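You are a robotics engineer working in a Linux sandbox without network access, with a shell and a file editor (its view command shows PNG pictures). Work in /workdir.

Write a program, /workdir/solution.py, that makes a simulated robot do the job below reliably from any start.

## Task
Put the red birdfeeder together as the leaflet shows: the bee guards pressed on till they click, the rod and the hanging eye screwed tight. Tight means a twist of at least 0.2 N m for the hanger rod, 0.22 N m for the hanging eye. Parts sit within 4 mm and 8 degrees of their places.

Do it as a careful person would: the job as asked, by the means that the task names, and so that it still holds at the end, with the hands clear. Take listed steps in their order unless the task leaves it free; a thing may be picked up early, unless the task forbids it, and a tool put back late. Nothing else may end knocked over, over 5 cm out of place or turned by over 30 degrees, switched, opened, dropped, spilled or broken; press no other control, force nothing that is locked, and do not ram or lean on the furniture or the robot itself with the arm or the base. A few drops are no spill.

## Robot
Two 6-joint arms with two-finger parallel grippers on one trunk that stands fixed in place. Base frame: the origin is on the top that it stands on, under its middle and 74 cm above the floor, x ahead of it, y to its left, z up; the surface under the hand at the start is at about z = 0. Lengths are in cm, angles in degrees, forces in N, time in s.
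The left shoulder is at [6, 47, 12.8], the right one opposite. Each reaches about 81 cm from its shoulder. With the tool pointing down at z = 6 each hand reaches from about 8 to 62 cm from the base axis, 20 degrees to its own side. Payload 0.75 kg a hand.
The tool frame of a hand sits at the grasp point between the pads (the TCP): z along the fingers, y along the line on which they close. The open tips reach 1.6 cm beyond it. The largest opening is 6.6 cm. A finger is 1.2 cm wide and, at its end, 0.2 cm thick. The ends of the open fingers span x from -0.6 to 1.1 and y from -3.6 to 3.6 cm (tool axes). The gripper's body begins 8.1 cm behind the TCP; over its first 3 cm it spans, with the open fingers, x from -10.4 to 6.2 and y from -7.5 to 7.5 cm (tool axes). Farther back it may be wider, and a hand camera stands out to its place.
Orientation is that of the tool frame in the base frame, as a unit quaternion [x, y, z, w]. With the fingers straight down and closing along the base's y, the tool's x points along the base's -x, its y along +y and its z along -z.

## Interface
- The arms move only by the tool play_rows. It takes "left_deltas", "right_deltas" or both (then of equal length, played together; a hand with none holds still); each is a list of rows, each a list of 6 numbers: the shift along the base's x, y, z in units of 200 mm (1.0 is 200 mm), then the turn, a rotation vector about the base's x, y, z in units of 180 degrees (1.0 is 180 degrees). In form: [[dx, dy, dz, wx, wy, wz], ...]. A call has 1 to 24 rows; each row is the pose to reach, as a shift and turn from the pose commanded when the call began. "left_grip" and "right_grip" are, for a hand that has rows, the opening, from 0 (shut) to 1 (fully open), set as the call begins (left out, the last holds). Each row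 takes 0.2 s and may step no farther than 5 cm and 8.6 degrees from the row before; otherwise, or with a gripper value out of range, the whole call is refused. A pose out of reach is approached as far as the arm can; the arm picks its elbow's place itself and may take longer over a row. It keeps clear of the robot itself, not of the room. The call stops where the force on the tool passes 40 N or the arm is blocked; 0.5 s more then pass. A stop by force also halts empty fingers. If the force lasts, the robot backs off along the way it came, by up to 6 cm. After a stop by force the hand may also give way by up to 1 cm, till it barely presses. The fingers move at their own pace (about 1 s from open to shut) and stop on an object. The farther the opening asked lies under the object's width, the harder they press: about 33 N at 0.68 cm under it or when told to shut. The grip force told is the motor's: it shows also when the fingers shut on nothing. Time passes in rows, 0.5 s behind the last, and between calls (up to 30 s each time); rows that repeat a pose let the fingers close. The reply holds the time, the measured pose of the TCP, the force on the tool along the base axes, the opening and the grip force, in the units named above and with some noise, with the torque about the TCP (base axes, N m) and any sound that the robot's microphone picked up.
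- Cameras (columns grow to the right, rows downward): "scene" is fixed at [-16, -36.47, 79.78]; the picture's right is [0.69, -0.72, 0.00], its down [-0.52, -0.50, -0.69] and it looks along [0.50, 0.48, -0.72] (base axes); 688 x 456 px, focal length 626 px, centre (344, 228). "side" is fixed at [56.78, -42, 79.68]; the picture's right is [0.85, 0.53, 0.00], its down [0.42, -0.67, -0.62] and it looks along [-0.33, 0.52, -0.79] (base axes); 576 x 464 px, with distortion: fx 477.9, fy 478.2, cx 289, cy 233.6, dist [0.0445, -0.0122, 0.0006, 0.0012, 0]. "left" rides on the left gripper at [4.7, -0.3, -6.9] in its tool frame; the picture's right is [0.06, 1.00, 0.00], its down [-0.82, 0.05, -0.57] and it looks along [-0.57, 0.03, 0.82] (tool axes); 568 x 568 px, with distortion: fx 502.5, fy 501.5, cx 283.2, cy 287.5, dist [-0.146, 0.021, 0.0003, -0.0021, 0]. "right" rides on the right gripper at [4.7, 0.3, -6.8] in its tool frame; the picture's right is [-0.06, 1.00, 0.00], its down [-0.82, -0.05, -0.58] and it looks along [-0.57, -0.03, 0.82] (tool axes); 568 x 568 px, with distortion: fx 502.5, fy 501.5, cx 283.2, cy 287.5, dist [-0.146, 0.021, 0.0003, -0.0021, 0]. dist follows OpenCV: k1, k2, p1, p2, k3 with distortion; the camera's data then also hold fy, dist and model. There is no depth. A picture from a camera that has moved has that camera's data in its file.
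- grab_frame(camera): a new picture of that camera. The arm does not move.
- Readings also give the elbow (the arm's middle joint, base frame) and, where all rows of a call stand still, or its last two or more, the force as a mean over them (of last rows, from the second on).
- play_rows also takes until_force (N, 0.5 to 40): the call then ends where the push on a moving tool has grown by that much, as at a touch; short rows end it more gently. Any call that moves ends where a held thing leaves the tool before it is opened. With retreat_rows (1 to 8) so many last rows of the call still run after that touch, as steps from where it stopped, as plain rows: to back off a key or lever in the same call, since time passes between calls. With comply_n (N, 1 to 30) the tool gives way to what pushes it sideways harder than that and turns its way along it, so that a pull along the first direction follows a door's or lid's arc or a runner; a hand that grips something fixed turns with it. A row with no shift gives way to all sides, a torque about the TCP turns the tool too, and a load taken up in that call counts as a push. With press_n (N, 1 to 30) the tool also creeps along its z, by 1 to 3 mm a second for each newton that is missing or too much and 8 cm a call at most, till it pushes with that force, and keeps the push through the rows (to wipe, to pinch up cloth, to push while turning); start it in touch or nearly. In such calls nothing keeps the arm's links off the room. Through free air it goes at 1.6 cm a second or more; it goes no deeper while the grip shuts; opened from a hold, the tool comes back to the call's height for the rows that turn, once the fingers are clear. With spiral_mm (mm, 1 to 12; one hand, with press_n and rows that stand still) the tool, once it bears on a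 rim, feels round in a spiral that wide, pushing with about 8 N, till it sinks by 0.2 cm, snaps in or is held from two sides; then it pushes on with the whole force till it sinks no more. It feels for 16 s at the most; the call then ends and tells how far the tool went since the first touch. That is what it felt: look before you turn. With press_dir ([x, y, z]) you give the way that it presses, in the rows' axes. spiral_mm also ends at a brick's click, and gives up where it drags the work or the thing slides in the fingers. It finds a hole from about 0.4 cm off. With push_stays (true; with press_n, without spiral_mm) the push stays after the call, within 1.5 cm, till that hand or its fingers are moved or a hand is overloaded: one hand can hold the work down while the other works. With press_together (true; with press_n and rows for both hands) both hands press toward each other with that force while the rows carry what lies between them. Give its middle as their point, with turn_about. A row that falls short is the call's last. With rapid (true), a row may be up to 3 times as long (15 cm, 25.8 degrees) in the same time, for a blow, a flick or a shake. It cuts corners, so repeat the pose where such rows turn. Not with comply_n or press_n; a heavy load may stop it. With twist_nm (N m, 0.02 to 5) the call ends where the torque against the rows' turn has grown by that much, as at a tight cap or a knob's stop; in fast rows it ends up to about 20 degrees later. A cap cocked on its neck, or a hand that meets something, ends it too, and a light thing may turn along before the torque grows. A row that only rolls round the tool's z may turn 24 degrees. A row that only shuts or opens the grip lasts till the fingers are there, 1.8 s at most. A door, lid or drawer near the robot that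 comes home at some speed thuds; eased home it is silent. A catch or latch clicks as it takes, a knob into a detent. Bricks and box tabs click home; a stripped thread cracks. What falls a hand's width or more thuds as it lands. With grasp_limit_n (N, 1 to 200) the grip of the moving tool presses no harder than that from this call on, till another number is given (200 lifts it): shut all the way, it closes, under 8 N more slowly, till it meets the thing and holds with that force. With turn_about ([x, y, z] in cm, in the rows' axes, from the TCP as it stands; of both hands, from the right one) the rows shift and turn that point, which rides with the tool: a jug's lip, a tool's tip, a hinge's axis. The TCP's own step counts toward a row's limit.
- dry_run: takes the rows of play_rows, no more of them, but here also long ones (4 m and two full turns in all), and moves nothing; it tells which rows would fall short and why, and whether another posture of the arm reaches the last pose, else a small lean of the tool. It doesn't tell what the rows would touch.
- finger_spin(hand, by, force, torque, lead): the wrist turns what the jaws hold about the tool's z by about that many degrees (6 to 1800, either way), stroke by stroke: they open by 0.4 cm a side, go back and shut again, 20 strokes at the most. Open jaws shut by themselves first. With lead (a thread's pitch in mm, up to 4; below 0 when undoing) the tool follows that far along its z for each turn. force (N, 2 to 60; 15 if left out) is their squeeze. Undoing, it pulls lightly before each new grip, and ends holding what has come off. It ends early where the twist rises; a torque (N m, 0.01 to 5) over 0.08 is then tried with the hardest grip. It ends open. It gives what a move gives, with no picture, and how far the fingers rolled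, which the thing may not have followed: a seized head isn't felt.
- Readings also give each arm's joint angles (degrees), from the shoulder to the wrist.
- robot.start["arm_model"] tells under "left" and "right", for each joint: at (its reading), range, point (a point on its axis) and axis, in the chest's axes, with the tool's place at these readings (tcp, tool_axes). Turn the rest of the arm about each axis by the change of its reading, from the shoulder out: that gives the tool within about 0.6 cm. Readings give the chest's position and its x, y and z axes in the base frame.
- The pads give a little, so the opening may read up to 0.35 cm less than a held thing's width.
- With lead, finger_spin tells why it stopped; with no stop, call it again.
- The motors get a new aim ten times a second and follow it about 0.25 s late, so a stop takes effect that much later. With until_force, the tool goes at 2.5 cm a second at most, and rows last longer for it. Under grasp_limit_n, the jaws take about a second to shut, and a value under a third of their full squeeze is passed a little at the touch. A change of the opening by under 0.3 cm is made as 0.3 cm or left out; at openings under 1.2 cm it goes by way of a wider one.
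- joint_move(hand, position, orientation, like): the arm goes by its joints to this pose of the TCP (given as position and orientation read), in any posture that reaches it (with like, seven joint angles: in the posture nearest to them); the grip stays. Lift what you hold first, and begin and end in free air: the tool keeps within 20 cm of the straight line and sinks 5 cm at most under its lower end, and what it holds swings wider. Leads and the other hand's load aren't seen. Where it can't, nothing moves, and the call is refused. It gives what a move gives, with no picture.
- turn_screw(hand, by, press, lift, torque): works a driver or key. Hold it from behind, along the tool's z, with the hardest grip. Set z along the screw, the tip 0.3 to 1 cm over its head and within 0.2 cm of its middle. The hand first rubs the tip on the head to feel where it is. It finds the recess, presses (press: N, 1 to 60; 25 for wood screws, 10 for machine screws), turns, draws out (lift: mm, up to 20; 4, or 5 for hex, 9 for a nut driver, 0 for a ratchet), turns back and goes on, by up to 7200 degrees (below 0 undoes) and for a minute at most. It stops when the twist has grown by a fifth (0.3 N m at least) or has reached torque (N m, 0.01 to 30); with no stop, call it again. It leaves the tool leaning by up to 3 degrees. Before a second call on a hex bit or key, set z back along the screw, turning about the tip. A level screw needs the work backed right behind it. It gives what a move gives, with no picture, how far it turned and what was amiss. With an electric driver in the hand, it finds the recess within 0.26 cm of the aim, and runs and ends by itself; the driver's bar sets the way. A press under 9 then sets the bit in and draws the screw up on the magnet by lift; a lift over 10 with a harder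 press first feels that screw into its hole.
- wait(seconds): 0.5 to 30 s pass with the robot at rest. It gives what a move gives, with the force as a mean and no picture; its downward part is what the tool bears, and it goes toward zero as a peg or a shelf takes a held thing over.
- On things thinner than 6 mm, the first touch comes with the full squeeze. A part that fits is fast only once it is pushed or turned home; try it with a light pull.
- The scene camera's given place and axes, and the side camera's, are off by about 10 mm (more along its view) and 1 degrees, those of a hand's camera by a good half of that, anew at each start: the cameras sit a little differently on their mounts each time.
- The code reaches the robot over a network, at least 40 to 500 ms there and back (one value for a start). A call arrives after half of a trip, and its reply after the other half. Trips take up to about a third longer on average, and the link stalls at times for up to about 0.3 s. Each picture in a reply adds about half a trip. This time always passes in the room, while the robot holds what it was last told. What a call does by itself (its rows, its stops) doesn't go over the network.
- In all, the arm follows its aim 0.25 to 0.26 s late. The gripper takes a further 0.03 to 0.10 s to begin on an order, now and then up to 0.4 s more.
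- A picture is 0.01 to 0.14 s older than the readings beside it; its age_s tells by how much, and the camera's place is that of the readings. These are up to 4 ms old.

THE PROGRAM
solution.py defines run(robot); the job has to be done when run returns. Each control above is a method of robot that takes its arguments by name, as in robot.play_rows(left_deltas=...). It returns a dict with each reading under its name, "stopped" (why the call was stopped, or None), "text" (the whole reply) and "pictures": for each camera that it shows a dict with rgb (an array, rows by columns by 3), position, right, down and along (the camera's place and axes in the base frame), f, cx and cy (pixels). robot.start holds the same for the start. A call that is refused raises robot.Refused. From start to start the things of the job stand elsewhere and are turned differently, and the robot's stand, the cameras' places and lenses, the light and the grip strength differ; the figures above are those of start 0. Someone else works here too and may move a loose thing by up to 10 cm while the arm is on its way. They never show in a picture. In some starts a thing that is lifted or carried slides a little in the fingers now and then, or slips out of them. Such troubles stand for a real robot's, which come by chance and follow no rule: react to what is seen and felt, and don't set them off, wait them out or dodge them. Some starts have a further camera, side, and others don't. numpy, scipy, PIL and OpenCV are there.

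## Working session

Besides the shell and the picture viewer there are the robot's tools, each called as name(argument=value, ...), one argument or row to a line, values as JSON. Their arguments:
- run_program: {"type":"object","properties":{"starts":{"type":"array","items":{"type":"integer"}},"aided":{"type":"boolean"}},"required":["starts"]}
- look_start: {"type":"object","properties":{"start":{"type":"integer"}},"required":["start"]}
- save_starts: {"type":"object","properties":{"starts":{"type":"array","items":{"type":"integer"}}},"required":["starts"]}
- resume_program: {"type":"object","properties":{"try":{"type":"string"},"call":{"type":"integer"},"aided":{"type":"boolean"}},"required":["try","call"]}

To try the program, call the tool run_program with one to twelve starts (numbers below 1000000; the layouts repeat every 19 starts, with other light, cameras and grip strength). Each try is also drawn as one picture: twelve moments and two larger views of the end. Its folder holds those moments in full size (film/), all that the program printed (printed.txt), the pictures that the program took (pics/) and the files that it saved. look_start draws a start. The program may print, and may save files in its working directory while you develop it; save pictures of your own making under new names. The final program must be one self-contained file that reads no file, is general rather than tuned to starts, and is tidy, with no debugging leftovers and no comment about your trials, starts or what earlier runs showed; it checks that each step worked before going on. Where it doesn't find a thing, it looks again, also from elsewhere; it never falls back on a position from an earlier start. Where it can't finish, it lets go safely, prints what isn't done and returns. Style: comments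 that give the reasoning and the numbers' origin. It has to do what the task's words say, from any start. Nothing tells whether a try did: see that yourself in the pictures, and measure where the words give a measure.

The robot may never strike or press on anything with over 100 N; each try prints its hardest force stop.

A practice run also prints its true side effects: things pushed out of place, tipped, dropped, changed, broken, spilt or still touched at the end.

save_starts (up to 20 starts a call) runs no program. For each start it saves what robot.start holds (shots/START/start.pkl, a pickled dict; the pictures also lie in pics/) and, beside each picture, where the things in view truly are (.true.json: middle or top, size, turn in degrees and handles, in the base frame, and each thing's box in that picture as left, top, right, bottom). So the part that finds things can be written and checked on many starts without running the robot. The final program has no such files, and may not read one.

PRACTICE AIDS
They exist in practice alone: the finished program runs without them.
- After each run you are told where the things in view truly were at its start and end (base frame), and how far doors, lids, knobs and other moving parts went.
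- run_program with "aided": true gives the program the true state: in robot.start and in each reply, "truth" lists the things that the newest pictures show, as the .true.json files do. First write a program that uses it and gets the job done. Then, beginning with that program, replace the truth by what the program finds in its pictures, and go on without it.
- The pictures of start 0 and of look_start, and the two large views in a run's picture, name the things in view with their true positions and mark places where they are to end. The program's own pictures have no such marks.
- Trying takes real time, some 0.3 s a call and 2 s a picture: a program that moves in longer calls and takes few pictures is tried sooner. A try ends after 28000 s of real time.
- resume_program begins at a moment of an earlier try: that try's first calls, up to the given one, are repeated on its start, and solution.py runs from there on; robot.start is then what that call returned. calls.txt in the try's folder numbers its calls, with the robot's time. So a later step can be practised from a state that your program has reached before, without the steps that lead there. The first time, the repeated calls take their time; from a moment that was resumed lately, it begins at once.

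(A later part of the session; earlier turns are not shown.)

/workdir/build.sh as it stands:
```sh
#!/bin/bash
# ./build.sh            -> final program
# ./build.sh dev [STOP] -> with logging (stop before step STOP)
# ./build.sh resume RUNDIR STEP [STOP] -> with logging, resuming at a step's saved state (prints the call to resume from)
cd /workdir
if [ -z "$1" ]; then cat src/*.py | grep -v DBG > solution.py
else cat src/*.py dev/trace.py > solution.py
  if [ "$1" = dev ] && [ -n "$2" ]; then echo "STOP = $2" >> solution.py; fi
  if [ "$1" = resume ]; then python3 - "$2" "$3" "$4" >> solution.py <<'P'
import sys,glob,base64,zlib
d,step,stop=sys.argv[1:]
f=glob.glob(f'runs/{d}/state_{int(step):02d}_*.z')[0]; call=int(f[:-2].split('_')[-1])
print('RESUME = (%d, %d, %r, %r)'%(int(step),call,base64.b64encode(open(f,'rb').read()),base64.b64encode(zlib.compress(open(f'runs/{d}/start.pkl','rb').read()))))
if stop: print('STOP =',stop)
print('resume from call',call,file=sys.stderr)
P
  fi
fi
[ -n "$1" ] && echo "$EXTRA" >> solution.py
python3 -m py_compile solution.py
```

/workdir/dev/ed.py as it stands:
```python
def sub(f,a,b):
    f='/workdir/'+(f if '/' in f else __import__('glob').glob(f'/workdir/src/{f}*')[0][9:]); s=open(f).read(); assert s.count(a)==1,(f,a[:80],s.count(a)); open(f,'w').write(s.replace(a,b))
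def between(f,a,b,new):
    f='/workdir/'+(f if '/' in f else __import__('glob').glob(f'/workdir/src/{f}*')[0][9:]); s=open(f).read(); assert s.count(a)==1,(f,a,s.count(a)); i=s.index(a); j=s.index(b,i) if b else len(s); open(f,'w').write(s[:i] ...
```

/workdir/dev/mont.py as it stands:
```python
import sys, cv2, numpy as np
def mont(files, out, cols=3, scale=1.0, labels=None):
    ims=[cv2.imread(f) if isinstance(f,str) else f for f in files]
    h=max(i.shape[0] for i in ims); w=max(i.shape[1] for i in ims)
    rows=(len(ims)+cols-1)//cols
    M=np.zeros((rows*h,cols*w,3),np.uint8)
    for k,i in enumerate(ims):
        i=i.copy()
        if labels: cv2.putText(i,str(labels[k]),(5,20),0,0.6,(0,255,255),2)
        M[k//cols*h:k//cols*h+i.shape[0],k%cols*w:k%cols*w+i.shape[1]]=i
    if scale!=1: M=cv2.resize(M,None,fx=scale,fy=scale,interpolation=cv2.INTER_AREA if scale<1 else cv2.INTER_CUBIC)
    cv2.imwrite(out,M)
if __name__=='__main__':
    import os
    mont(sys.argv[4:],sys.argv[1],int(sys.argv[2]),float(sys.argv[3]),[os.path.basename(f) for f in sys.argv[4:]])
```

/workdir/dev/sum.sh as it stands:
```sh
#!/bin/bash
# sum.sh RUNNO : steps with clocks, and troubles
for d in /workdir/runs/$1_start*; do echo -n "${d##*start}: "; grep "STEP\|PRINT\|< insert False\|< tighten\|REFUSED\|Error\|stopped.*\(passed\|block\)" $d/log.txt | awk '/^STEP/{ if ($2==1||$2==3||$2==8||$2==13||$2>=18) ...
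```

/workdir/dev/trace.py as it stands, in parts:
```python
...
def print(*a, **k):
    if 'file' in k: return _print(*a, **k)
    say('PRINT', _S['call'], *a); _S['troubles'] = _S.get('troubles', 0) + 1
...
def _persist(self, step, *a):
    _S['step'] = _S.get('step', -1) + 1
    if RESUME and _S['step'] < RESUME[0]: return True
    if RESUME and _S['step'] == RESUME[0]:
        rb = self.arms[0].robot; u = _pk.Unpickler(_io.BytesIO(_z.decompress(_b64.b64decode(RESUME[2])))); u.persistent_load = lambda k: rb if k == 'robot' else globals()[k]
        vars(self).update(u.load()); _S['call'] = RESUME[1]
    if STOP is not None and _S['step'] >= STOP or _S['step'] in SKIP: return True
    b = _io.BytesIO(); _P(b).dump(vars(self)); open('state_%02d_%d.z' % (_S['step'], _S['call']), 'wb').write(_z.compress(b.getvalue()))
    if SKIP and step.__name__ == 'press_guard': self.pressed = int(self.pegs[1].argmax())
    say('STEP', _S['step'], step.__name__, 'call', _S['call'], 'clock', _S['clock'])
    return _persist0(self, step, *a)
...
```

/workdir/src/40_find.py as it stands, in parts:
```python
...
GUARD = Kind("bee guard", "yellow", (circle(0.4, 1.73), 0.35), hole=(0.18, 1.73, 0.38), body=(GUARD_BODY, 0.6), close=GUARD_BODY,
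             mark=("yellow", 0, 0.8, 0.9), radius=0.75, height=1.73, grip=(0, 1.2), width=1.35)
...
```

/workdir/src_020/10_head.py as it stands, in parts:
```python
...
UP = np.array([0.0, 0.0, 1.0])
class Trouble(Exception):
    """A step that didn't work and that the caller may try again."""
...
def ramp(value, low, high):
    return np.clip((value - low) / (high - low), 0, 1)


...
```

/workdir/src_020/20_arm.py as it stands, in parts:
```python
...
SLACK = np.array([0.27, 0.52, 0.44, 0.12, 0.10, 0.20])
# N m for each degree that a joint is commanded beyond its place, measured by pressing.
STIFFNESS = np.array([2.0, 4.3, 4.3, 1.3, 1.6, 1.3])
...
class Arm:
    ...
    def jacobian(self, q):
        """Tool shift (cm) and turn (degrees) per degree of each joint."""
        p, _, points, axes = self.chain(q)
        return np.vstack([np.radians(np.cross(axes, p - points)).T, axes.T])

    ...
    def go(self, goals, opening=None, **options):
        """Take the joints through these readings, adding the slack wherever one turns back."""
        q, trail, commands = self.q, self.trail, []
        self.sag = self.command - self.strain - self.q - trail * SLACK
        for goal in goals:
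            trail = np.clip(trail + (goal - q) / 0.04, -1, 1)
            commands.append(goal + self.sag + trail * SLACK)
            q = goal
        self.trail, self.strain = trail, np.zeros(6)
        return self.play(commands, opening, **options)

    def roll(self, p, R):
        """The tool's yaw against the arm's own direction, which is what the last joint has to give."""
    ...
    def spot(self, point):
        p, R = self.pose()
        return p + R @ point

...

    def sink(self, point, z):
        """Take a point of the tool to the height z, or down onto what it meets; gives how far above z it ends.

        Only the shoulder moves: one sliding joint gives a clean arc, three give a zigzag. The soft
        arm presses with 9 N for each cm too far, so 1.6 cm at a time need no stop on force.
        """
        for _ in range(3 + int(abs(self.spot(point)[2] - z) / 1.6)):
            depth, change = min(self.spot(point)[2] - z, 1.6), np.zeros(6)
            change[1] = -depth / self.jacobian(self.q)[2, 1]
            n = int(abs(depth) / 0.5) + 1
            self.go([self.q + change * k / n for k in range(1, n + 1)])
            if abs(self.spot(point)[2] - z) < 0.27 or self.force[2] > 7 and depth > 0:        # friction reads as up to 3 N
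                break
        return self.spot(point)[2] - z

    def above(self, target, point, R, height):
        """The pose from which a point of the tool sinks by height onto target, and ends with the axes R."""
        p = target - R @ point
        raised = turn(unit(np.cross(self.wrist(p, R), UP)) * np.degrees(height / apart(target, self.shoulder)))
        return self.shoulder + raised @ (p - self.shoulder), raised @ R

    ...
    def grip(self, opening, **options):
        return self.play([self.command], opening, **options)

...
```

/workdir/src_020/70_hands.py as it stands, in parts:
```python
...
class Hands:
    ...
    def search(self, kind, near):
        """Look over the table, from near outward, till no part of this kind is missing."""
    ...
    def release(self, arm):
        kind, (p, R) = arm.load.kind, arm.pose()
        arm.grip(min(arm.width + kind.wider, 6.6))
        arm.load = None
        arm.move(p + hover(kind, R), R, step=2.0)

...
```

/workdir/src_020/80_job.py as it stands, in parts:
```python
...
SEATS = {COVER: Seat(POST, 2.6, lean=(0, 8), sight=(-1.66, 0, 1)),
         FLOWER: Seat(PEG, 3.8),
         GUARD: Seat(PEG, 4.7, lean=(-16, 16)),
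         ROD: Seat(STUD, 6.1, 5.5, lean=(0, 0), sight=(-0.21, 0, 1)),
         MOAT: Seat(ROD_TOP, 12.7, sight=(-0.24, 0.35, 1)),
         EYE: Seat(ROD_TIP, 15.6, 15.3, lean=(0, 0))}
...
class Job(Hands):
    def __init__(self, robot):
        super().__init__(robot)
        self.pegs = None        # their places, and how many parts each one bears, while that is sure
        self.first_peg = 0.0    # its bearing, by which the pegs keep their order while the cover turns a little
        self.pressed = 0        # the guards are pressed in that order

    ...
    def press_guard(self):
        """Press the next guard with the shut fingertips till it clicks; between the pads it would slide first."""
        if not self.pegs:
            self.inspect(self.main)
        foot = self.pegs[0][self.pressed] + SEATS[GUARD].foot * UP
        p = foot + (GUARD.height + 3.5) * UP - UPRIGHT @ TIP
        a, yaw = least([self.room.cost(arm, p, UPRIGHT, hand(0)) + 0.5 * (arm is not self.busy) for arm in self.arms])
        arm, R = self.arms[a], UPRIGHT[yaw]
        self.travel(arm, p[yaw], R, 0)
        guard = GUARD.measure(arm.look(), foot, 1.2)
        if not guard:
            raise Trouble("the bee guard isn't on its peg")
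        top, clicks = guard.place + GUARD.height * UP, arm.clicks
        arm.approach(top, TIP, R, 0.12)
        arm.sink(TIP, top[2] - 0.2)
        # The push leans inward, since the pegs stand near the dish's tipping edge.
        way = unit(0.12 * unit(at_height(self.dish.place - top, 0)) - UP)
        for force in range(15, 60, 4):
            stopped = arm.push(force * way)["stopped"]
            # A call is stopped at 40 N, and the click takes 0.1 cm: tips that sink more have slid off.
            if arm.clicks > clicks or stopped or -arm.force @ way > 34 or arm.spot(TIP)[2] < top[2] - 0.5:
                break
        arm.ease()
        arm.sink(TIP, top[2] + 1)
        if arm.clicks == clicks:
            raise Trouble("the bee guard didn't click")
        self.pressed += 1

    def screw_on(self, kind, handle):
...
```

```bash
cd /workdir && grep -h "grip<release" runs/020_start*/log.txt | python3 -c "
import sys,re,numpy as np
F=[];G=[]
for l in sys.stdin:
    v=[np.array(x.split(),float) for x in re.findall(r'\[([-0-9. e]+)\]',l)]; w=float(re.search(r' w([0-9.]+)',l).group(1))
    if 5.2<w<5.7 and v[0][2]>4: F.append((v[0][2]-1.6,v[3][2],v[2][2],np.linalg.norm(v[1])))
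    if 3.2<w<3.9 and v[0][2]>5: G.append((v[0][2]-1.6,v[3][2],v[2][2],np.linalg.norm(v[1])))
np.set_printoptions(precision=2,suppress=True)
for X in (F,G): X=np.array(X); print(len(X)); print(X[np.argsort(X[:,0])][:8].T); print(np.percentile(X,[16,50,84,100],axis=0).T)
"; sed -n 1,60p dev/lib.py
```

```text
54
[[ 2.45  2.5   2.52  2.55  3.77  3.77  3.8   3.8 ]
 [ 0.25  0.2   0.13  0.3   3.3   3.49  3.36  3.48]
 [ 0.2  -0.6  -0.5   0.5   2.7   4.4   0.8   1.8 ]
 [45.91 45.86 45.75 46.    2.41  2.16  6.3   2.61]]
[[ 3.82  4.06  4.26  4.42]
 [ 3.46  3.6   3.81  3.86]
 [ 0.    1.    3.    5.  ]
 [ 2.13  3.06 20.57 46.  ]]
46
[[ 3.44  4.86  5.    5.02  5.04  5.08  5.09  5.12]
 [ 0.03  4.09  4.22  4.37  4.27  4.15  4.53  4.41]
 [ 0.8  -0.4   2.4   1.3   0.9   1.    2.4   1.3 ]
 [ 0.22  6.71 15.52  0.58  1.56  6.09  1.2   1.41]]
[[ 5.12  5.33  5.53  5.77]
 [ 4.33  4.51  4.74  4.78]
 [ 0.2   0.85  1.3   2.5 ]
 [ 0.79  1.57 14.47 15.52]]
import glob,pickle,sys,os,types
sys.path.insert(0,'/workdir/dev')
from mont import mont
exec(compile(''.join(open(f).read() for f in sorted(glob.glob('/workdir/src/*.py'))),'SRC','exec'))
np.set_printoptions(precision=2,suppress=True,linewidth=200)
CAL={}
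def arms_of(n,start=None):
    rb=types.SimpleNamespace(start=start or pickle.load(open(f'/workdir/shots/{n%19}/start.pkl','rb')))
    rb.start.setdefault('text','')
    A={s:Arm(rb,s) for s in('left','right')}
    for s in A:
        if (n,s) in CAL: A[s].errors=np.array(CAL[n,s])
    return A
def shot_of(A,v):
    a=A[v['side']]
    if 'read' in v: a.take(v['read'])
    else:
        a.q=v['q']; a.width=v['width']
        if 'rp' in v: a.read_p,a.read_R=v['rp']
        else: a.read_p,a.read_R=a.chain(a.q)[:2]
    return Shot(a,v['pic'])
def bgr(im): return np.clip(im*150,0,255).astype(np.uint8)[...,::-1].copy()
def side_view(S,c,w,z0,z1,k=60):
    d=unit(at_height(np.array(c)-S.c,0)); e=np.cross(d,UP)
    z,u=np.meshgrid(np.arange(z1,z0,-1/k),np.arange(-w,w,1/k),indexing='ij')
    im=bgr(S.read(S.project(at_height(c,0)+u[...,None]*e+z[...,None]*UP)))
    for zz in np.arange(np.ceil(z0),z1,0.5):
        y=int((z1-zz)*k); cv2.line(im,(0,y),(im.shape[1] if zz%1==0 else 20,y),(255,255,0),1)
        if zz%1==0: cv2.putText(im,'%g'%zz,(0,y-2),0,0.5,(255,0,0),1)
    for uu in np.arange(-int(w),w,1): x=int((uu+w)*k); cv2.line(im,(x,0),(x,im.shape[0]),(255,255,0),1)
    return im
def top_view(S,c,w,z,k=60):
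    im=bgr(S.from_above(np.array(c[:2])-w,np.array(c[:2])+w,z,1/k))
    for uu in np.arange(-int(w),w,1):
        x=int((uu+w)*k); cv2.line(im,(x,0),(x,im.shape[0]),(255,255,0),1); cv2.line(im,(0,x),(im.shape[0],x),(255,255,0),1)
    return im
def load(n,run='015'):
    d=f'/workdir/runs/{run}_start{n}'; st=pickle.load(open(d+'/start.pkl','rb'))
    import json; st['pictures']={k:json.load(open(f'{d}/pics/000_{k}.json')) for k in('left','right')}; A=arms_of(n,st)
    L=pickle.load(open(d+'/log.pkl','rb'))
    T={(t['name'],tuple(t['centre'])):t for v in L for t in v['truth']}
    S=[shot_of(A,v) for v in L]
    for s,v in zip(S,L): s.tag=v['tag']
    return A,S,list(T.values())
NAME={'dish':'nectar dish','cover':'feeder cover','flower':'feeder flower','guard':'bee guard','rod':'hanger rod','moat':'ant moat','eye':'hanging eye'}
if os.path.exists('/workdir/dev/cals.pkl'): CAL.update(pickle.load(open('/workdir/dev/cals.pkl','rb')))
import json
class Run:
    """Shots of a dev run by call number."""
    def __init__(s,name):
        s.d=f'/workdir/runs/{name}'; st=pickle.load(open(s.d+'/start.pkl','rb')); s.A=arms_of(-1,st)
        s.meta={m['call']:m for m in pickle.load(open(s.d+'/shots.pkl','rb'))}
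        F=[f[:-4] for f in sorted(glob.glob(s.d+'/pics/*.png'),key=lambda f:int(os.path.basename(f).split('_')[0])) if '/000_' not in f]
        s.file=dict(zip(list(s.meta)[::-1],F[::-1]))
    def shot(s,call):
        m=s.meta[call]; a=s.A[m['side']]; a.q=m['q']; a.errors=m['errors']; a.width=m['width']
        f=s.file[call]; p=json.load(open(f+'.json')); p['rgb']=cv2.imread(f+'.png')[...,::-1]
        S=Shot(a,p); S.meta=m; return S
    def joints(s):
        f=open(s.d+'/joints.pkl','rb'); L=[]
```

```bash
cd /workdir/dev && cat ed.py && python3 - <<'E'
from ed import *
sub('20','''# N m for each degree''','''# The degrees by which a joint sags under the arm's weight, for each cm that a degree of it lifts the tool.
SAG = 1.15
# N m for each degree''')
sub('20','''        """Take the joints through these readings, adding the slack wherever one turns back."""
        q, trail, commands = self.q, self.trail, []
        self.sag = self.command - self.strain - self.q - trail * SLACK
        for goal in goals:
            trail = np.clip(trail + (goal - q) / 0.04, -1, 1)
            commands.append(goal + self.sag + trail * SLACK)
''','''        """Take the joints through these readings, adding the slack wherever one turns back.

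        Close by, the sag stays what it is now; farther off, it is better told from the levers.
        """
        q, trail, commands = self.q, self.trail, []
        sag = self.command - self.strain - self.q - trail * SLACK
        for goal in goals:
            trail = np.clip(trail + (goal - q) / 0.04, -1, 1)
            self.sag = sag + (SAG * self.jacobian(goal)[2] - sag) * ramp(abs(goal - self.q)[:3].max(), 10, 20)
            commands.append(goal + self.sag + trail * SLACK)
''')
between('20','    def sink(self','    def above(self','''    def nod(self, height, opening=None):
        """Raise or lower the tool by the shoulder alone: one sliding joint gives a clean arc, three give a zigzag."""
        change, n = np.eye(6)[1] * height / self.jacobian(self.q)[2, 1], int(abs(height) / 0.5) + 1
        self.go([self.q + change * k / n for k in range(1, n + 1)], opening)

    def sink(self, point, z):
        """Take a point of the tool to the height z, or down onto what it meets; gives how far above z it ends.

        The soft arm presses with 9 N for each cm too far, so 1.6 cm at a time need no stop on force.
        """
        for _ in range(3 + int(abs(self.spot(point)[2] - z) / 1.6)):
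            depth = min(self.spot(point)[2] - z, 1.6)
            self.nod(-depth)
            if abs(self.spot(point)[2] - z) < 0.27 or self.force[2] > 7 and depth > 0:        # friction reads as up to 3 N
                break
        return self.spot(point)[2] - z

''')
sub('70','''        arm.grip(min(arm.width + kind.wider, 6.6))
        arm.load = None
''','''        # The arm still leans on the part, and would drop onto what is around it as the fingers open.
        arm.nod(0.3, min(arm.width + kind.wider, 6.6))
        arm.load = None
''')
E
grep -n "def sink" -A3 ../src/20_arm.py; grep -n "def above" -B3 ../src/20_arm.py
```

```text
def sub(f,a,b):
    f='/workdir/'+(f if '/' in f else __import__('glob').glob(f'/workdir/src/{f}*')[0][9:]); s=open(f).read(); assert s.count(a)==1,(f,a[:80],s.count(a)); open(f,'w').write(s.replace(a,b))
def between(f,a,b,new):
    f='/workdir/'+(f if '/' in f else __import__('glob').glob(f'/workdir/src/{f}*')[0][9:]); s=open(f).read(); assert s.count(a)==1,(f,a,s.count(a)); i=s.index(a); j=s.index(b,i) if b else len(s); open(f,'w').write(s[:i]+new+s[j:])
256:    def sink(self, point, z):
257-        """Take a point of the tool to the height z, or down onto what it meets; gives how far above z it ends.
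258-
259-        The soft arm presses with 9 N for each cm too far, so 1.6 cm at a time need no stop on force.
265-                break
266-        return self.spot(point)[2] - z
267-
268:    def above(self, target, point, R, height):
```

```bash
cd /workdir/dev && python3 - <<'E'
from ed import *
sub('80',"self.pressed = 0        # the guards are pressed in that order","self.pressed = np.zeros(5)      # how well each one's guard has been pressed")
sub('80',"""        foot = self.pegs[0][self.pressed] + SEATS[GUARD].foot * UP
""","""        peg = self.pressed.argmin()
        foot = self.pegs[0][peg] + SEATS[GUARD].foot * UP
""")
sub('80',"""stopped or -arm.force @ way > 34 or arm.spot""","stopped or arm.spot")
sub('80',"""        if arm.clicks == clicks:
            raise Trouble("the bee guard didn't click")
        self.pressed += 1
""","""        # One that has clicked gets its turn again only when the others won't: the feeder may have been turned.
        self.pressed[peg] += 3 if arm.clicks > clicks else 1
        if arm.clicks == clicks:
            raise Trouble("the bee guard didn't click")
""")
sub('dev/trace.py',"self.pressed = int(self.pegs[1].argmax())","self.pressed = 9.0 * (self.pegs[1] < 2)")
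E
cd ..; OMP_NUM_THREADS=1 timeout 500 python3 dev/mock.py 0 3 7 2>&1 | cut -c1-250; EXTRA="LIMIT=1700; TROUBLES=14" ./build.sh dev
```

```text
0 17 (0.6, 'birdfeeder leaflet', 'flower') (6.8, 'bee guard') q5 31 2012 18s Lco Rfl-24 Lfl+24 Lfl+16 Lfl Rfl>(28,0) Lfl Lbe+16 Lbe+16 Lbe Lbe Rbe>(28,0) Lbe Lro Lmo Ley-32>(38,6) Ley
3 17 (4.3, 'juicing bowl', 'bee guard') (1.4, 'flower') q5 2 2046 11s Rdi>(33,-6) Lco+8 Lfl+16 Rfl Rfl Rfl Rfl Rbe Rbe Rbe Rbe Rbe Lro>(20,0) Rro Lmo+24 Rey-32>(18,-6) Rey
7 15 (3.2, 'juicing bowl', 'bee guard') (3.2, 'flower') q5 28 1853 6s Lco Rfl Rfl Rfl+16 Lfl+24 Lfl+8 Rbe Rbe+8 Rbe+16 Rbe-16 Lbe Lro Lmo Rey-32>(18,-4) Ley
```

run_program(
  starts=[41,42,43,44,45,46,47,48,49,50,51,52],
  aided=true,
)

```text
start 41: the program ran to its end; ended at 714 s after 450 calls; force stops 0; side effects: none; picture: runs/023_start41/film.png
truly, at the start (base frame, cm): nectar dish middle [34.0, -3.0, 3.4], turned -90.0 degrees; feeder cover middle [35.4, 23.6, 1.5], turned 17.0 degrees; feeder flower middle [21.4, -32.7, 0.7], turned -59.0 degrees; feeder flower middle [50.9, -36.1, 0.7], turned -110.0 degrees; feeder flower middle [39.9, -29.9, 0.7], turned -28.0 degrees; feeder flower middle [49.8, 4.4, 0.7], turned -94.0 degrees; feeder flower middle [9.3, -11.2, 0.7], turned 71.0 degrees; ant moat middle [58.4, 25.6, 1.3], turned 166.0 degrees; bee guard middle [26.8, -41.4, 0.9], turned -83.0 degrees; bee guard middle [46.0, -30.0, 0.9], turned 94.0 degrees; bee guard middle [17.1, -18.4, 0.9], turned 111.0 degrees; bee guard middle [7.3, -31.3, 0.9], turned 144.0 degrees; bee guard middle [40.2, -21.2, 0.9], turned -54.0 degrees; hanger rod middle [48.6, 15.0, 5.5], turned 119.0 degrees; hanging eye middle [19.1, -7.8, 1.2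], turned -59.0 degrees; birdfeeder leaflet middle [63.5, -5.3, 13.3], turned -91.0 degrees
truly, at the end (base frame, cm): nectar dish middle [29.6, 3.7, 3.4], turned -90.0 degrees; feeder cover middle [29.6, 3.7, 4.1], turned 4.0 degrees; feeder flower middle [32.2, 7.9, 4.5], turned -46.0 degrees; feeder flower middle [34.3, 2.4, 4.5], turned -66.0 degrees; feeder flower middle [29.8, -1.3, 4.5], turned -11.0 degrees; feeder flower middle [26.4, 7.6, 4.5], turned -138.0 degrees; feeder flower middle [24.9, 1.9, 4.5], turned 58.0 degrees; ant moat middle [58.4, 25.6, 1.3], turned 166.0 degrees; bee guard middle [34.4, 2.4, 5.6], turned -21.0 degrees; bee guard middle [26.4, 7.5, 5.6], turned 122.0 degrees; bee guard middle [24.9, 1.8, 5.6], turned 97.0 degrees; bee guard middle [7.3, -31.3, 0.9], turned 144.0 degrees; bee guard middle [29.8, -1.3, 5.6], turned -33.0 degrees; hanger rod middle [48.6, 15.0, 5.5], turned 119.0 degrees; hanging eye middle [19.1, -7.8, 1.2], turned -59.0 degrees; purple arched cover middle [34.1, 46.4, 1.9], turned -140.0 degrees

start 42: the program ran to its end; ended at 971 s after 654 calls; force stops 0; side effects: none; picture: runs/023_start42/film.png
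truly, at the start (base frame, cm): nectar dish middle [31.3, 5.5, 3.4], turned -94.0 degrees; feeder cover middle [25.7, 30.6, 1.5], turned 74.0 degrees; feeder flower middle [25.5, -27.9, 0.7], turned -174.0 degrees; feeder flower middle [14.5, -17.7, 0.7], turned 34.0 degrees; feeder flower middle [13.6, -1.8, 0.7], turned 125.0 degrees; feeder flower middle [57.6, -23.4, 0.7], turned -17.0 degrees; feeder flower middle [48.7, -8.6, 0.7], turned -140.0 degrees; ant moat middle [48.3, 35.3, 1.3], turned 144.0 degrees; bee guard middle [33.7, -10.9, 0.9], turned -16.0 degrees; bee guard middle [16.3, -31.8, 0.9], turned 63.0 degrees; bee guard middle [30.7, -16.6, 0.9], turned -124.0 degrees; bee guard middle [33.6, -26.6, 0.9], turned 66.0 degrees; bee guard middle [46.4, -3.4, 0.9], turned -6.0 degrees; hanger rod middle [47.2, 20.8, 5.5], turned 106.0 degrees; hanging eye middle [47.1, 4.1, 1.2], turned -100.0 degrees; foam sieve middle [24.0, -38.0, 1.4], turned -90.0 degrees
truly, at the end (base frame, cm): nectar dish middle [30.0, 6.5, 3.4], turned -143.0 degrees; feeder cover middle [30.1, 6.4, 4.1], turned 8.0 degrees; feeder flower middle [34.9, 5.6, 4.5], turned 118.0 degrees; feeder flower middle [26.6, 9.9, 4.4], turned -88.0 degrees; feeder flower middle [32.3, 10.8, 4.4], turned 90.0 degrees; feeder flower middle [30.8, 1.5, 4.5], turned -34.0 degrees; feeder flower middle [25.6, 4.2, 4.5], turned -173.0 degrees; ant moat middle [30.0, 6.5, 14.0], turned 53.0 degrees; bee guard middle [35.0, 5.5, 5.5], turned -71.0 degrees; bee guard middle [25.6, 4.2, 5.5], turned 44.0 degrees; bee guard middle [30.8, 1.5, 5.5], turned -156.0 degrees; bee guard middle [26.6, 10.0, 5.5], turned 63.0 degrees; bee guard middle [32.4, 10.8, 5.5], turned 139.0 degrees; hanger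 rod middle [30.0, 6.5, 11.0], turned 14.0 degrees; hanging eye middle [30.0, 6.5, 17.9], turned -92.0 degrees; red round cover middle [34.0, 47.5, 1.9], turned -90.0 degrees

start 43: the program ran to its end; ended at 1016 s after 635 calls; force stops 0; side effects: none; picture: runs/023_start43/film.png
truly, at the start (base frame, cm): nectar dish middle [33.2, 13.1, 3.4], turned -90.0 degrees; feeder cover middle [11.1, 26.6, 1.5], turned -36.0 degrees; feeder flower middle [31.7, -5.8, 0.7], turned 170.0 degrees; feeder flower middle [14.5, -6.9, 0.7], turned -154.0 degrees; feeder flower middle [46.8, -2.2, 0.7], turned 36.0 degrees; feeder flower middle [17.5, 4.4, 0.7], turned -70.0 degrees; feeder flower middle [23.6, -19.1, 0.7], turned 94.0 degrees; ant moat middle [43.0, 52.0, 1.3], turned 32.0 degrees; bee guard middle [21.3, -7.1, 0.9], turned 169.0 degrees; bee guard middle [35.3, -17.1, 0.9], turned -92.0 degrees; bee guard middle [11.5, 12.3, 0.9], turned -89.0 degrees; bee guard middle [39.3, -3.4, 0.9], turned -175.0 degrees; bee guard middle [40.9, -7.0, 0.9], turned -58.0 degrees; hanger rod middle [46.8, 34.8, 5.5], turned 84.0 degrees; hanging eye middle [42.1, -16.9, 1.2], turned 50.0 degrees; foam sieve middle [24.0, -28.0, 1.4], turned -90.0 degrees
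truly, at the end (base frame, cm): nectar dish middle [33.0, 13.2, 3.4], turned -163.0 degrees; feeder cover middle [33.0, 13.2, 4.1], turned -79.0 degrees; feeder flower middle [30.5, 17.5, 4.4], turned 96.0 degrees; feeder flower middle [32.4, 8.3, 4.5], turned 163.0 degrees; feeder flower middle [37.5, 11.2, 4.5], turned -53.0 degrees; feeder flower middle [36.3, 16.8, 4.4], turned -104.0 degrees; feeder flower middle [28.1, 12.2, 4.4], turned 36.0 degrees; ant moat middle [32.9, 13.1, 14.0], turned -71.0 degrees; bee guard middle [32.3, 8.3, 5.5], turned 127.0 degrees; bee guard middle [28.0, 12.3, 5.5], turned -144.0 degrees; bee guard middle [36.4, 16.9, 5.5], turned -135.0 degrees; bee guard middle [30.5, 17.6, 5.5], turned 113.0 degrees; bee guard middle [37.5, 11.1, 5.5], turned -114.0 degrees; hanger rod middle [33.0, 13.2, 11.0], turned -31.0 degrees; hanging eye middle [33.0, 13.1, 17.9], turned 93.0 degrees; juicer base middle [34.0, -58.0, 7.6], turned -90.0 degrees

start 44: the program ran to its end; ended at 944 s after 643 calls; force stops 0; side effects: none; picture: runs/023_start44/film.png
truly, at the start (base frame, cm): nectar dish middle [38.1, -0.2, 3.4], turned 177.0 degrees; feeder cover middle [16.9, 23.0, 1.5], turned -18.0 degrees; feeder flower middle [48.3, -25.3, 0.7], turned 59.0 degrees; feeder flower middle [23.1, -14.6, 0.7], turned -19.0 degrees; feeder flower middle [36.1, -14.9, 0.7], turned 97.0 degrees; feeder flower middle [22.9, -35.4, 0.7], turned 111.0 degrees; feeder flower middle [30.8, -20.8, 0.7], turned -147.0 degrees; ant moat middle [40.2, 22.3, 1.3], turned 128.0 degrees; bee guard middle [22.1, 4.8, 0.9], turned 58.0 degrees; bee guard middle [47.8, -14.6, 0.9], turned 46.0 degrees; bee guard middle [40.8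, -28.9, 0.9], turned 60.0 degrees; bee guard middle [6.2, -11.5, 0.9], turned -98.0 degrees; bee guard middle [37.7, -22.4, 0.9], turned -100.0 degrees; hanger rod middle [47.7, 13.7, 5.5], turned 119.0 degrees; hanging eye middle [56.8, -21.8, 1.2], turned 110.0 degrees; juicing bowl middle [39.5, -46.4, 3.1], turned -90.0 degrees
truly, at the end (base frame, cm): nectar dish middle [35.2, 7.0, 3.4], turned 76.0 degrees; feeder cover middle [35.1, 7.0, 4.1], turned -55.0 degrees; feeder flower middle [31.1, 4.2, 4.5], turned 54.0 degrees; feeder flower middle [40.1, 6.9, 4.5], turned -30.0 degrees; feeder flower middle [36.6, 2.3, 4.5], turned 72.0 degrees; feeder flower middle [36.8, 11.7, 4.5], turned 162.0 degrees; feeder flower middle [31.2, 10.0, 4.5], turned -161.0 degrees; ant moat middle [35.2, 7.1, 14.0], turned 57.0 degrees; bee guard middle [36.8, 11.7, 5.5], turned -42.0 degrees; bee guard middle [36.6, 2.2, 5.5], turned 24.0 degrees; bee guard middle [31.0, 4.1, 5.5], turned 49.0 degrees; bee guard middle [40.1, 6.9, 5.5], turned -48.0 degrees; bee guard middle [31.1, 10.0, 5.5], turned -122.0 degrees; hanger rod middle [35.2, 7.0, 11.0], turned 51.0 degrees; hanging eye middle [35.2, 7.0, 17.9], turned -70.0 degrees; red round cover middle [34.0, 42.5, 1.9], turned -90.0 degrees

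start 45: the program ran to its end; ended at 1123 s after 694 calls; force stops 0; side effects: none; picture: runs/023_start45/film.png
truly, at the start (base frame, cm): nectar dish middle [29.7, 6.8, 3.4], turned -99.0 degrees; feeder cover middle [15.0, 29.4, 1.5], turned -18.0 degrees; feeder flower middle [11.9, -10.9, 0.7], turned -52.0 degrees; feeder flower middle [41.8, -13.5, 0.7], turned 0.0 degrees; feeder flower middle [21.2, -16.6, 0.7], turned -34.0 degrees; feeder flower middle [49.4, -19.5, 0.7], turned 101.0 degrees; feeder flower middle [34.5, -20.7, 0.7], turned -32.0 degrees; ant moat middle [57.3, 25.4, 1.3], turned 153.0 degrees; bee guard middle [18.0, -22.4, 0.9], turned 146.0 degrees; bee guard middle [45.5, 9.9, 0.9], turned -27.0 degrees; bee guard middle [36.7, -26.2, 0.9], turned -41.0 degrees; bee guard middle [40.7, -21.2, 0.9], turned -145.0 degrees; bee guard middle [15.5, -17.8, 0.9], turned -140.0 degrees; hanger rod middle [48.9, 17.8, 5.5], turned 98.0 degrees; hanging eye middle [31.1, -13.7, 1.2], turned 41.0 degrees; juicing bowl middle [39.5, -41.4, 3.1], turned -90.0 degrees
truly, at the end (base frame, cm): nectar dish middle [28.2, 8.9, 3.4], turned -145.0 degrees; feeder cover middle [28.2, 9.0, 4.1], turned -63.0 degrees; feeder flower middle [30.4, 13.4, 4.5], turned -72.0 degrees; feeder flower middle [29.1, 4.0, 4.5], turned -29.0 degrees; feeder flower middle [33.2, 8.2, 4.5], turned -24.0 degrees; feeder flower middle [23.9, 6.6, 4.5], turned 28.0 degrees; feeder flower middle [24.7, 12.4, 4.4], turned -59.0 degrees; ant moat middle [28.3, 8.9, 14.0], turned 72.0 degrees; bee guard middle [33.2, 8.2, 5.5], turned 104.0 degrees; bee guard middle [30.5, 13.4, 5.5], turned -40.0 degrees; bee guard middle [23.8, 6.7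, 5.5], turned -110.0 degrees; bee guard middle [24.7, 12.5, 5.5], turned -148.0 degrees; bee guard middle [29.1, 4.0, 5.5], turned 158.0 degrees; hanger rod middle [28.2, 8.9, 11.0], turned -10.0 degrees; hanging eye middle [28.2, 8.9, 17.9], turned 92.0 degrees; red round cover middle [34.0, 47.5, 1.9], turned -90.0 degrees

start 46: the program ran to its end; ended at 1058 s after 705 calls; force stops 0; side effects: none; picture: runs/023_start46/film.png
truly, at the start (base frame, cm): nectar dish middle [30.3, 17.9, 3.4], turned -84.0 degrees; feeder cover middle [32.6, 38.9, 1.5], turned -98.0 degrees; feeder flower middle [17.3, -17.6, 0.7], turned -123.0 degrees; feeder flower middle [23.4, -12.2, 0.7], turned 87.0 degrees; feeder flower middle [30.1, 2.5, 0.7], turned -115.0 degrees; feeder flower middle [40.2, -18.9, 0.7], turned -45.0 degrees; feeder flower middle [5.8, 13.8, 0.7], turned -103.0 degrees; ant moat middle [46.6, 41.4, 1.3], turned -151.0 degrees; bee guard middle [39.6, -8.0, 0.9], turned -162.0 degrees; bee guard middle [34.9, -12.0, 0.9], turned -14.0 degrees; bee guard middle [52.7, -13.3, 0.9], turned -19.0 degrees; bee guard middle [6.8, -2.5, 0.9], turned 15.0 degrees; bee guard middle [47.9, 3.4, 0.9], turned -45.0 degrees; hanger rod middle [45.7, 28.9, 5.5], turned 84.0 degrees; hanging eye middle [46.0, 10.0, 1.2], turned -143.0 degrees; foam sieve middle [24.0, -28.0, 1.4], turned -90.0 degrees
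truly, at the end (base frame, cm): nectar dish middle [30.4, 19.4, 3.4], turned -138.0 degrees; feeder cover middle [30.5, 19.5, 4.1], turned -179.0 degrees; feeder flower middle [33.5, 15.6, 4.5], turned -144.0 degrees; feeder flower middle [35.1, 21.2, 4.5], turned 61.0 degrees; feeder flower middle [30.3, 24.5, 4.4], turned -168.0 degrees; feeder flower middle [25.7, 20.9, 4.4], turned -48.0 degrees; feeder flower middle [27.6, 15.4, 4.5], turned -110.0 degrees; ant moat middle [30.5, 19.4, 14.0], turned 164.0 degrees; bee guard middle [35.2, 21.2, 5.5], turned 174.0 degrees; bee guard middle [30.3, 24.5, 5.5], turned -25.0 degrees; bee guard middle [27.6, 15.4, 5.5], turned 34.0 degrees; bee guard middle [25.7, 21.0, 5.5], turned 23.0 degrees; bee guard middle [33.5, 15.5, 5.5], turned -98.0 degrees; hanger rod middle [30.4, 19.4, 11.0], turned 4.0 degrees; hanging eye middle [30.4, 19.5, 17.9], turned -74.0 degrees; juicer base middle [34.0, -58.0, 7.6], turned -90.0 degrees

start 47: the program ran to its end; ended at 816 s after 621 calls; force stops 0; side effects: none; picture: runs/023_start47/film.png
truly, at the start (base frame, cm): nectar dish middle [34.0, 7.0, 3.4], turned -90.0 degrees; feeder cover middle [16.2, 30.8, 1.5], turned 164.0 degrees; feeder flower middle [16.8, 6.5, 0.7], turned 49.0 degrees; feeder flower middle [27.0, -12.2, 0.7], turned -169.0 degrees; feeder flower middle [52.5, -14.6, 0.7], turned 15.0 degrees; feeder flower middle [13.2, -8.9, 0.7], turned -110.0 degrees; feeder flower middle [38.6, 21.4, 0.7], turned 136.0 degrees; ant moat middle [36.2, 37.1, 1.3], turned 83.0 degrees; bee guard middle [46.7, -17.2, 0.9], turned -14.0 degrees; bee guard middle [43.8, -24.3, 0.9], turned -12.0 degrees; bee guard middle [40.2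, -6.4, 0.9], turned 32.0 degrees; bee guard middle [16.1, -15.8, 0.9], turned 105.0 degrees; bee guard middle [49.9, 15.1, 0.9], turned 101.0 degrees; hanger rod middle [45.8, 25.3, 5.5], turned 104.0 degrees; hanging eye middle [9.0, -15.8, 1.2], turned -84.0 degrees; birdfeeder leaflet middle [63.8, 11.1, 13.3], turned -91.0 degrees
truly, at the end (base frame, cm): nectar dish middle [33.0, 7.6, 3.4], turned 172.0 degrees; feeder cover middle [33.0, 7.6, 4.1], turned 70.0 degrees; feeder flower middle [37.7, 5.8, 4.5], turned -21.0 degrees; feeder flower middle [28.2, 6.1, 4.5], turned 96.0 degrees; feeder flower middle [30.2, 11.7, 4.4], turned -50.0 degrees; feeder flower middle [36.0, 11.5, 4.4], turned -174.0 degrees; feeder flower middle [32.8, 2.6, 4.5], turned -175.0 degrees; ant moat middle [33.0, 7.5, 14.0], turned -18.0 degrees; bee guard middle [30.2, 11.7, 5.5], turned -84.0 degrees; bee guard middle [32.8, 2.6, 5.5], turned -22.0 degrees; bee guard middle [36.1, 11.5, 5.5], turned -52.0 degrees; bee guard middle [28.2, 6.2, 5.5], turned 8.0 degrees; bee guard middle [37.7, 5.8, 5.5], turned 48.0 degrees; hanger rod middle [33.0, 7.6, 11.0], turned -38.0 degrees; hanging eye middle [33.0, 7.6, 17.9], turned -85.0 degrees; juicing bowl middle [39.5, -41.3, 3.1], turned -90.0 degrees

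start 48: the program ran to its end; ended at 1156 s after 632 calls; force stops 0; side effects: none; picture: runs/023_start48/film.png
truly, at the start (base frame, cm): nectar dish middle [35.2, 6.5, 3.4], turned -84.0 degrees; feeder cover middle [21.4, 29.8, 1.5], turned -46.0 degrees; feeder flower middle [16.4, -18.4, 0.7], turned 24.0 degrees; feeder flower middle [12.1, -3.1, 0.7], turned 94.0 degrees; feeder flower middle [13.6, 4.2, 0.7], turned -148.0 degrees; feeder flower middle [9.3, -25.4, 0.7], turned -136.0 degrees; feeder flower middle [20.7, -6.5, 0.7], turned 77.0 degrees; ant moat middle [38.0, 30.6, 1.3], turned -105.0 degrees; bee guard middle [31.0, -14.2, 0.9], turned -153.0 degrees; bee guard middle [25.1, -11.2, 0.9], turned -43.0 degrees; bee guard middle [49.0, 12.5, 0.9], turned -111.0 degrees; bee guard middle [45.2, -21.9, 0.9], turned 28.0 degrees; bee guard middle [33.1, -19.8, 0.9], turned -47.0 degrees; hanger rod middle [49.0, 21.9, 5.5], turned 116.0 degrees; hanging eye middle [37.4, -12.7, 1.2], turned -155.0 degrees; birdfeeder leaflet middle [63.9, 15.6, 13.3], turned -93.0 degrees
truly, at the end (base frame, cm): nectar dish middle [31.7, 4.0, 3.4], turned -140.0 degrees; feeder cover middle [31.6, 4.0, 4.1], turned -115.0 degrees; feeder flower middle [27.2, 6.1, 4.4], turned -45.0 degrees; feeder flower middle [32.3, 8.9, 4.4], turned 70.0 degrees; feeder flower middle [34.1, -0.3, 4.5], turned -145.0 degrees; feeder flower middle [28.3, 0.4, 4.5], turned 111.0 degrees; feeder flower middle [36.5, 5.0, 4.5], turned 42.0 degrees; ant moat middle [31.8, 4.0, 14.0], turned -174.0 degrees; bee guard middle [32.2, 9.0, 5.5], turned 16.0 degrees; bee guard middle [36.5, 5.0, 5.5], turned -81.0 degrees; bee guard middle [34.1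, -0.4, 5.5], turned -119.0 degrees; bee guard middle [27.1, 6.1, 5.5], turned 3.0 degrees; bee guard middle [28.2, 0.3, 5.5], turned -86.0 degrees; hanger rod middle [31.7, 4.0, 11.0], turned 3.0 degrees; hanging eye middle [31.7, 4.0, 17.9], turned -84.0 degrees; juicing bowl middle [39.5, -41.3, 3.1], turned -90.0 degrees

start 49: the program ran to its end; ended at 794 s after 606 calls; force stops 0; side effects: none; picture: runs/023_start49/film.png
truly, at the start (base frame, cm): nectar dish middle [34.0, 2.0, 3.4], turned -90.0 degrees; feeder cover middle [23.8, 23.1, 1.5], turned 74.0 degrees; feeder flower middle [19.3, 9.3, 0.7], turned -27.0 degrees; feeder flower middle [32.1, -11.9, 0.7], turned -168.0 degrees; feeder flower middle [42.2, -22.0, 0.7], turned 15.0 degrees; feeder flower middle [51.6, -25.1, 0.7], turned 118.0 degrees; feeder flower middle [17.6, -22.3, 0.7], turned 11.0 degrees; ant moat middle [46.7, 39.4, 1.3], turned 13.0 degrees; bee guard middle [49.5, -18.2, 0.9], turned -26.0 degrees; bee guard middle [13.9, -6.8, 0.9], turned -136.0 degrees; bee guard middle [49.7, 5.5, 0.9], turned -177.0 degrees; bee guard middle [44.0, -31.3, 0.9], turned 166.0 degrees; bee guard middle [49.4, -2.7, 0.9], turned 85.0 degrees; hanger rod middle [40.0, 20.8, 5.5], turned 80.0 degrees; hanging eye middle [30.4, -21.3, 1.2], turned 171.0 degrees; foam sieve middle [24.0, -43.0, 1.4], turned -90.0 degrees
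truly, at the end (base frame, cm): nectar dish middle [30.8, 5.7, 3.4], turned -126.0 degrees; feeder cover middle [30.7, 5.6, 4.1], turned 26.0 degrees; feeder flower middle [31.5, 10.5, 4.5], turned -135.0 degrees; feeder flower middle [32.9, 1.2, 4.5], turned 127.0 degrees; feeder flower middle [35.6, 6.3, 4.5], turned 2.0 degrees; feeder flower middle [27.1, 2.2, 4.5], turned 71.0 degrees; feeder flower middle [26.3, 7.9, 4.4], turned -60.0 degrees; ant moat middle [30.8, 5.7, 14.0], turned -74.0 degrees; bee guard middle [27.1, 2.1, 5.5], turned -51.0 degrees; bee guard middle [35.6, 6.3, 5.5], turned -163.0 degrees; bee guard middle [31.5, 10.5, 5.5], turned 123.0 degrees; bee guard middle [32.9, 1.1, 5.5], turned 171.0 degrees; bee guard middle [26.3, 7.9, 5.5], turned 93.0 degrees; hanger rod middle [30.8, 5.7, 11.0], turned 13.0 degrees; hanging eye middle [30.8, 5.6, 17.9], turned 82.0 degrees; juicing bowl middle [39.5, -46.3, 3.1], turned -90.0 degrees

start 50: the program ran to its end; ended at 766 s after 598 calls; force stops 0; side effects: none; picture: runs/023_start50/film.png
truly, at the start (base frame, cm): nectar dish middle [34.6, 7.0, 3.4], turned -93.0 degrees; feeder cover middle [21.1, 29.9, 1.5], turned 160.0 degrees; feeder flower middle [19.9, 12.0, 0.7], turned 164.0 degrees; feeder flower middle [17.9, -3.1, 0.7], turned 158.0 degrees; feeder flower middle [32.9, -29.3, 0.7], turned -173.0 degrees; feeder flower middle [30.9, -13.3, 0.7], turned -44.0 degrees; feeder flower middle [55.0, -25.3, 0.7], turned -122.0 degrees; ant moat middle [37.7, 40.2, 1.3], turned -38.0 degrees; bee guard middle [10.8, -4.0, 0.9], turned -62.0 degrees; bee guard middle [43.7, -8.2, 0.9], turned 72.0 degrees; bee guard middle [25.9, -20.2, 0.9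], turned 172.0 degrees; bee guard middle [20.4, -18.4, 0.9], turned 61.0 degrees; bee guard middle [25.9, -8.2, 0.9], turned -98.0 degrees; hanger rod middle [45.6, 26.1, 5.5], turned 108.0 degrees; hanging eye middle [41.3, -22.4, 1.2], turned 170.0 degrees; foam sieve middle [24.0, -38.0, 1.4], turned -90.0 degrees
truly, at the end (base frame, cm): nectar dish middle [34.1, 7.9, 3.4], turned -168.0 degrees; feeder cover middle [34.2, 8.0, 4.1], turned 76.0 degrees; feeder flower middle [36.9, 12.2, 4.4], turned 106.0 degrees; feeder flower middle [38.9, 6.8, 4.5], turned 93.0 degrees; feeder flower middle [30.9, 11.7, 4.4], turned 146.0 degrees; feeder flower middle [34.5, 3.0, 4.5], turned -137.0 degrees; feeder flower middle [29.5, 6.1, 4.4], turned -178.0 degrees; ant moat middle [34.1, 7.9, 14.0], turned -149.0 degrees; bee guard middle [36.8, 12.2, 5.5], turned -93.0 degrees; bee guard middle [34.5, 3.0, 5.5], turned 119.0 degrees; bee guard middle [29.5, 6.1, 5.5], turned 99.0 degrees; bee guard middle [30.9, 11.8, 5.5], turned -9.0 degrees; bee guard middle [39.0, 6.7, 5.5], turned -139.0 degrees; hanger rod middle [34.1, 7.9, 11.0], turned -10.0 degrees; hanging eye middle [34.1, 7.9, 17.9], turned 69.0 degrees; red round cover middle [34.0, 47.5, 1.9], turned -90.0 degrees

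start 51: the program ran to its end; ended at 864 s after 642 calls; force stops 0; side effects: none; picture: runs/023_start51/film.png
truly, at the start (base frame, cm): nectar dish middle [28.7, -1.3, 3.4], turned -5.0 degrees; feeder cover middle [30.3, 22.8, 1.5], turned 103.0 degrees; feeder flower middle [10.2, -26.8, 0.7], turned 92.0 degrees; feeder flower middle [33.3, -18.2, 0.7], turned 66.0 degrees; feeder flower middle [49.2, -23.8, 0.7], turned -89.0 degrees; feeder flower middle [36.2, -28.2, 0.7], turned -30.0 degrees; feeder flower middle [13.0, -19.9, 0.7], turned -147.0 degrees; ant moat middle [45.0, 1.2, 1.3], turned -68.0 degrees; bee guard middle [30.3, -36.7, 0.9], turned 19.0 degrees; bee guard middle [25.7, -17.7, 0.9], turned 49.0 degrees; bee guard middle [42.1, -16.3, 0.9], turned -77.0 degrees; bee guard middle [50.4, -5.7, 0.9], turned -113.0 degrees; bee guard middle [27.3, -29.3, 0.9], turned 75.0 degrees; hanger rod middle [44.7, 14.9, 5.5], turned 104.0 degrees; hanging eye middle [7.0, -9.5, 1.2], turned 38.0 degrees; blue square cover middle [42.5, 46.5, 1.9], turned -65.0 degrees
truly, at the end (base frame, cm): nectar dish middle [26.5, 2.5, 3.4], turned -133.0 degrees; feeder cover middle [26.5, 2.5, 4.1], turned -56.0 degrees; feeder flower middle [27.9, -2.3, 4.5], turned -38.0 degrees; feeder flower middle [31.4, 2.3, 4.5], turned -63.0 degrees; feeder flower middle [28.2, 7.1, 4.5], turned 173.0 degrees; feeder flower middle [22.6, 5.5, 4.4], turned -143.0 degrees; feeder flower middle [22.4, -0.3, 4.5], turned 41.0 degrees; ant moat middle [26.4, 2.5, 14.0], turned -122.0 degrees; bee guard middle [28.2, 7.2, 5.5], turned -82.0 degrees; bee guard middle [27.9, -2.3, 5.5], turned -97.0 degrees; bee guard middle [31.5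, 2.3, 5.5], turned 153.0 degrees; bee guard middle [22.4, -0.3, 5.5], turned 116.0 degrees; bee guard middle [22.6, 5.6, 5.5], turned -56.0 degrees; hanger rod middle [26.5, 2.5, 11.0], turned -68.0 degrees; hanging eye middle [26.5, 2.5, 17.9], turned -85.0 degrees; purple arched cover middle [34.0, 46.4, 1.9], turned -140.0 degrees

start 52: the program ran to its end; ended at 1124 s after 661 calls; force stops 0; side effects: none; picture: runs/023_start52/film.png
truly, at the start (base frame, cm): nectar dish middle [35.5, 16.4, 3.4], turned -89.0 degrees; feeder cover middle [26.9, 40.7, 1.5], turned 35.0 degrees; feeder flower middle [12.0, -14.2, 0.7], turned -130.0 degrees; feeder flower middle [27.7, -6.4, 0.7], turned -84.0 degrees; feeder flower middle [16.9, 6.1, 0.7], turned 86.0 degrees; feeder flower middle [17.3, 23.0, 0.7], turned 4.0 degrees; feeder flower middle [20.1, -7.8, 0.7], turned -113.0 degrees; ant moat middle [49.7, 52.0, 1.3], turned -100.0 degrees; bee guard middle [35.3, -2.8, 0.9], turned 5.0 degrees; bee guard middle [27.6, -19.7, 0.9], turned -57.0 degrees; bee guard middle [31.9, -15.5, 0.9], turned 54.0 degrees; bee guard middle [33.3, 3.0, 0.9], turned 56.0 degrees; bee guard middle [50.4, 24.7, 0.9], turned -125.0 degrees; hanger rod middle [46.9, 35.0, 5.5], turned 122.0 degrees; hanging eye middle [44.3, -4.6, 1.2], turned -34.0 degrees; foam sieve middle [24.0, -28.0, 1.4], turned -90.0 degrees
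truly, at the end (base frame, cm): nectar dish middle [33.6, 16.3, 3.4], turned -141.0 degrees; feeder cover middle [33.5, 16.3, 4.1], turned -46.0 degrees; feeder flower middle [34.4, 21.2, 4.4], turned -134.0 degrees; feeder flower middle [35.7, 11.9, 4.5], turned -99.0 degrees; feeder flower middle [30.0, 12.8, 4.5], turned 64.0 degrees; feeder flower middle [29.1, 18.6, 4.4], turned -61.0 degrees; feeder flower middle [38.4, 17.0, 4.5], turned -136.0 degrees; ant moat middle [33.6, 16.2, 14.0], turned -171.0 degrees; bee guard middle [34.4, 21.2, 5.5], turned -25.0 degrees; bee guard middle [29.9, 12.9, 5.5], turned -48.0 degrees; bee guard middle [29.1, 18.7, 5.5], turned 17.0 degrees; bee guard middle [35.7, 11.8, 5.5], turned 16.0 degrees; bee guard middle [38.5, 17.0, 5.5], turned -131.0 degrees; hanger rod middle [33.6, 16.3, 11.0], turned 34.0 degrees; hanging eye middle [33.6, 16.3, 17.9], turned 96.0 degrees; juicer base middle [34.0, -58.0, 7.6], turned -90.0 degrees
```

```bash
cd /workdir; dev/sum.sh 023 900 | grep -v "^$"
```

```text
41: [1@45][3@87][8@212] {   REFUSED joint_move it found no way there; nothing moved} {315 the fingers don't get down to the bee guard.} {   REFUSED joint_move it found no way there; nothing moved} {   REFUSED joint_move it found no way there; nothing moved} {327 the bee guard isn't where it was.} {   REFUSED joint_move it found no way there; nothing moved} {354 the fingers don't get down to the bee guard.} {   REFUSED joint_move it found no way there; nothing moved} {   REFUSED joint_move it found no way there; nothing moved} {366 the bee guard isn't where it was.} {   REFUSED joint_move it found no way there; nothing moved} {393 the fingers don't get down to the bee guard.} {   REFUSED joint_move it found no way there; nothing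 moved} {   REFUSED joint_move it found no way there; nothing moved} {405 the bee guard isn't where it was.} {432 the fingers don't get down to the bee guard.} {   REF
42: [1@45][3@70] {74 the flower isn't where it was.}[8@203][13@310][18@369] miss miss tT[19@481][20@507] tT {653 The feeder is put together.}[21@653]
43: [1@47][3@71] {179 the flower has moved in the fingers.}[8@210] miss[13@340][18@403] tT[19@484][20@507] {517 the eye didn't come along.} tT {634 The feeder is put together.}[21@634]
44: [1@37][3@80][8@205][13@320][18@388] tT[19@484][20@507] tT {642 The feeder is put together.}[21@642]
45: [1@47][3@76] miss {169 the flower has moved in the fingers.} {204 the flower isn't where it was.}[8@234] {290 the fingers didn't close on the bee guard as they should.} {300 the bee guard isn't where it was.}[13@397][18@460] tT[19@552][20@577] tT {693 The feeder is put together.}[21@693]
46: [1@37][3@61][8@173] {197 the bee guard isn't where it was.} {254 the fingers don't get down to the bee guard.} {   REFUSED joint_move it found no way there; nothing moved}[13@375][18@438] tF tF tF tT[19@565][20@587] tT {704 The feeder is put together.}[21@704]
47: [1@47][3@71][8@185][13@316][18@379] tF tT[19@476][20@497] tT {620 The feeder is put together.}[21@620]
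48: [1@45][3@69] {166 the flower isn't where it was.}[8@199][13@313][18@379] tT[19@468][20@493] tT {631 The feeder is put together.}[21@631]
49: [1@37][3@81][8@197][13@313][18@378] tT[19@472][20@496] tT {605 The feeder is put together.}[21@605]
50: [1@37][3@64][8@186][13@299][18@362] tT[19@447][20@472] tT {597 The feeder is put together.}[21@597]
51: [1@37][3@76][8@194][13@306][18@370] tF tT[19@481][20@513] tT {641 The feeder is put together.}[21@641]
52: [1@37][3@62][8@172][13@325][18@382] tT[19@481][20@503] {516 the right arm was stopped on its way.} {525 the eye isn't where it was.} tT {660 The feeder is put together.}[21@660]
```

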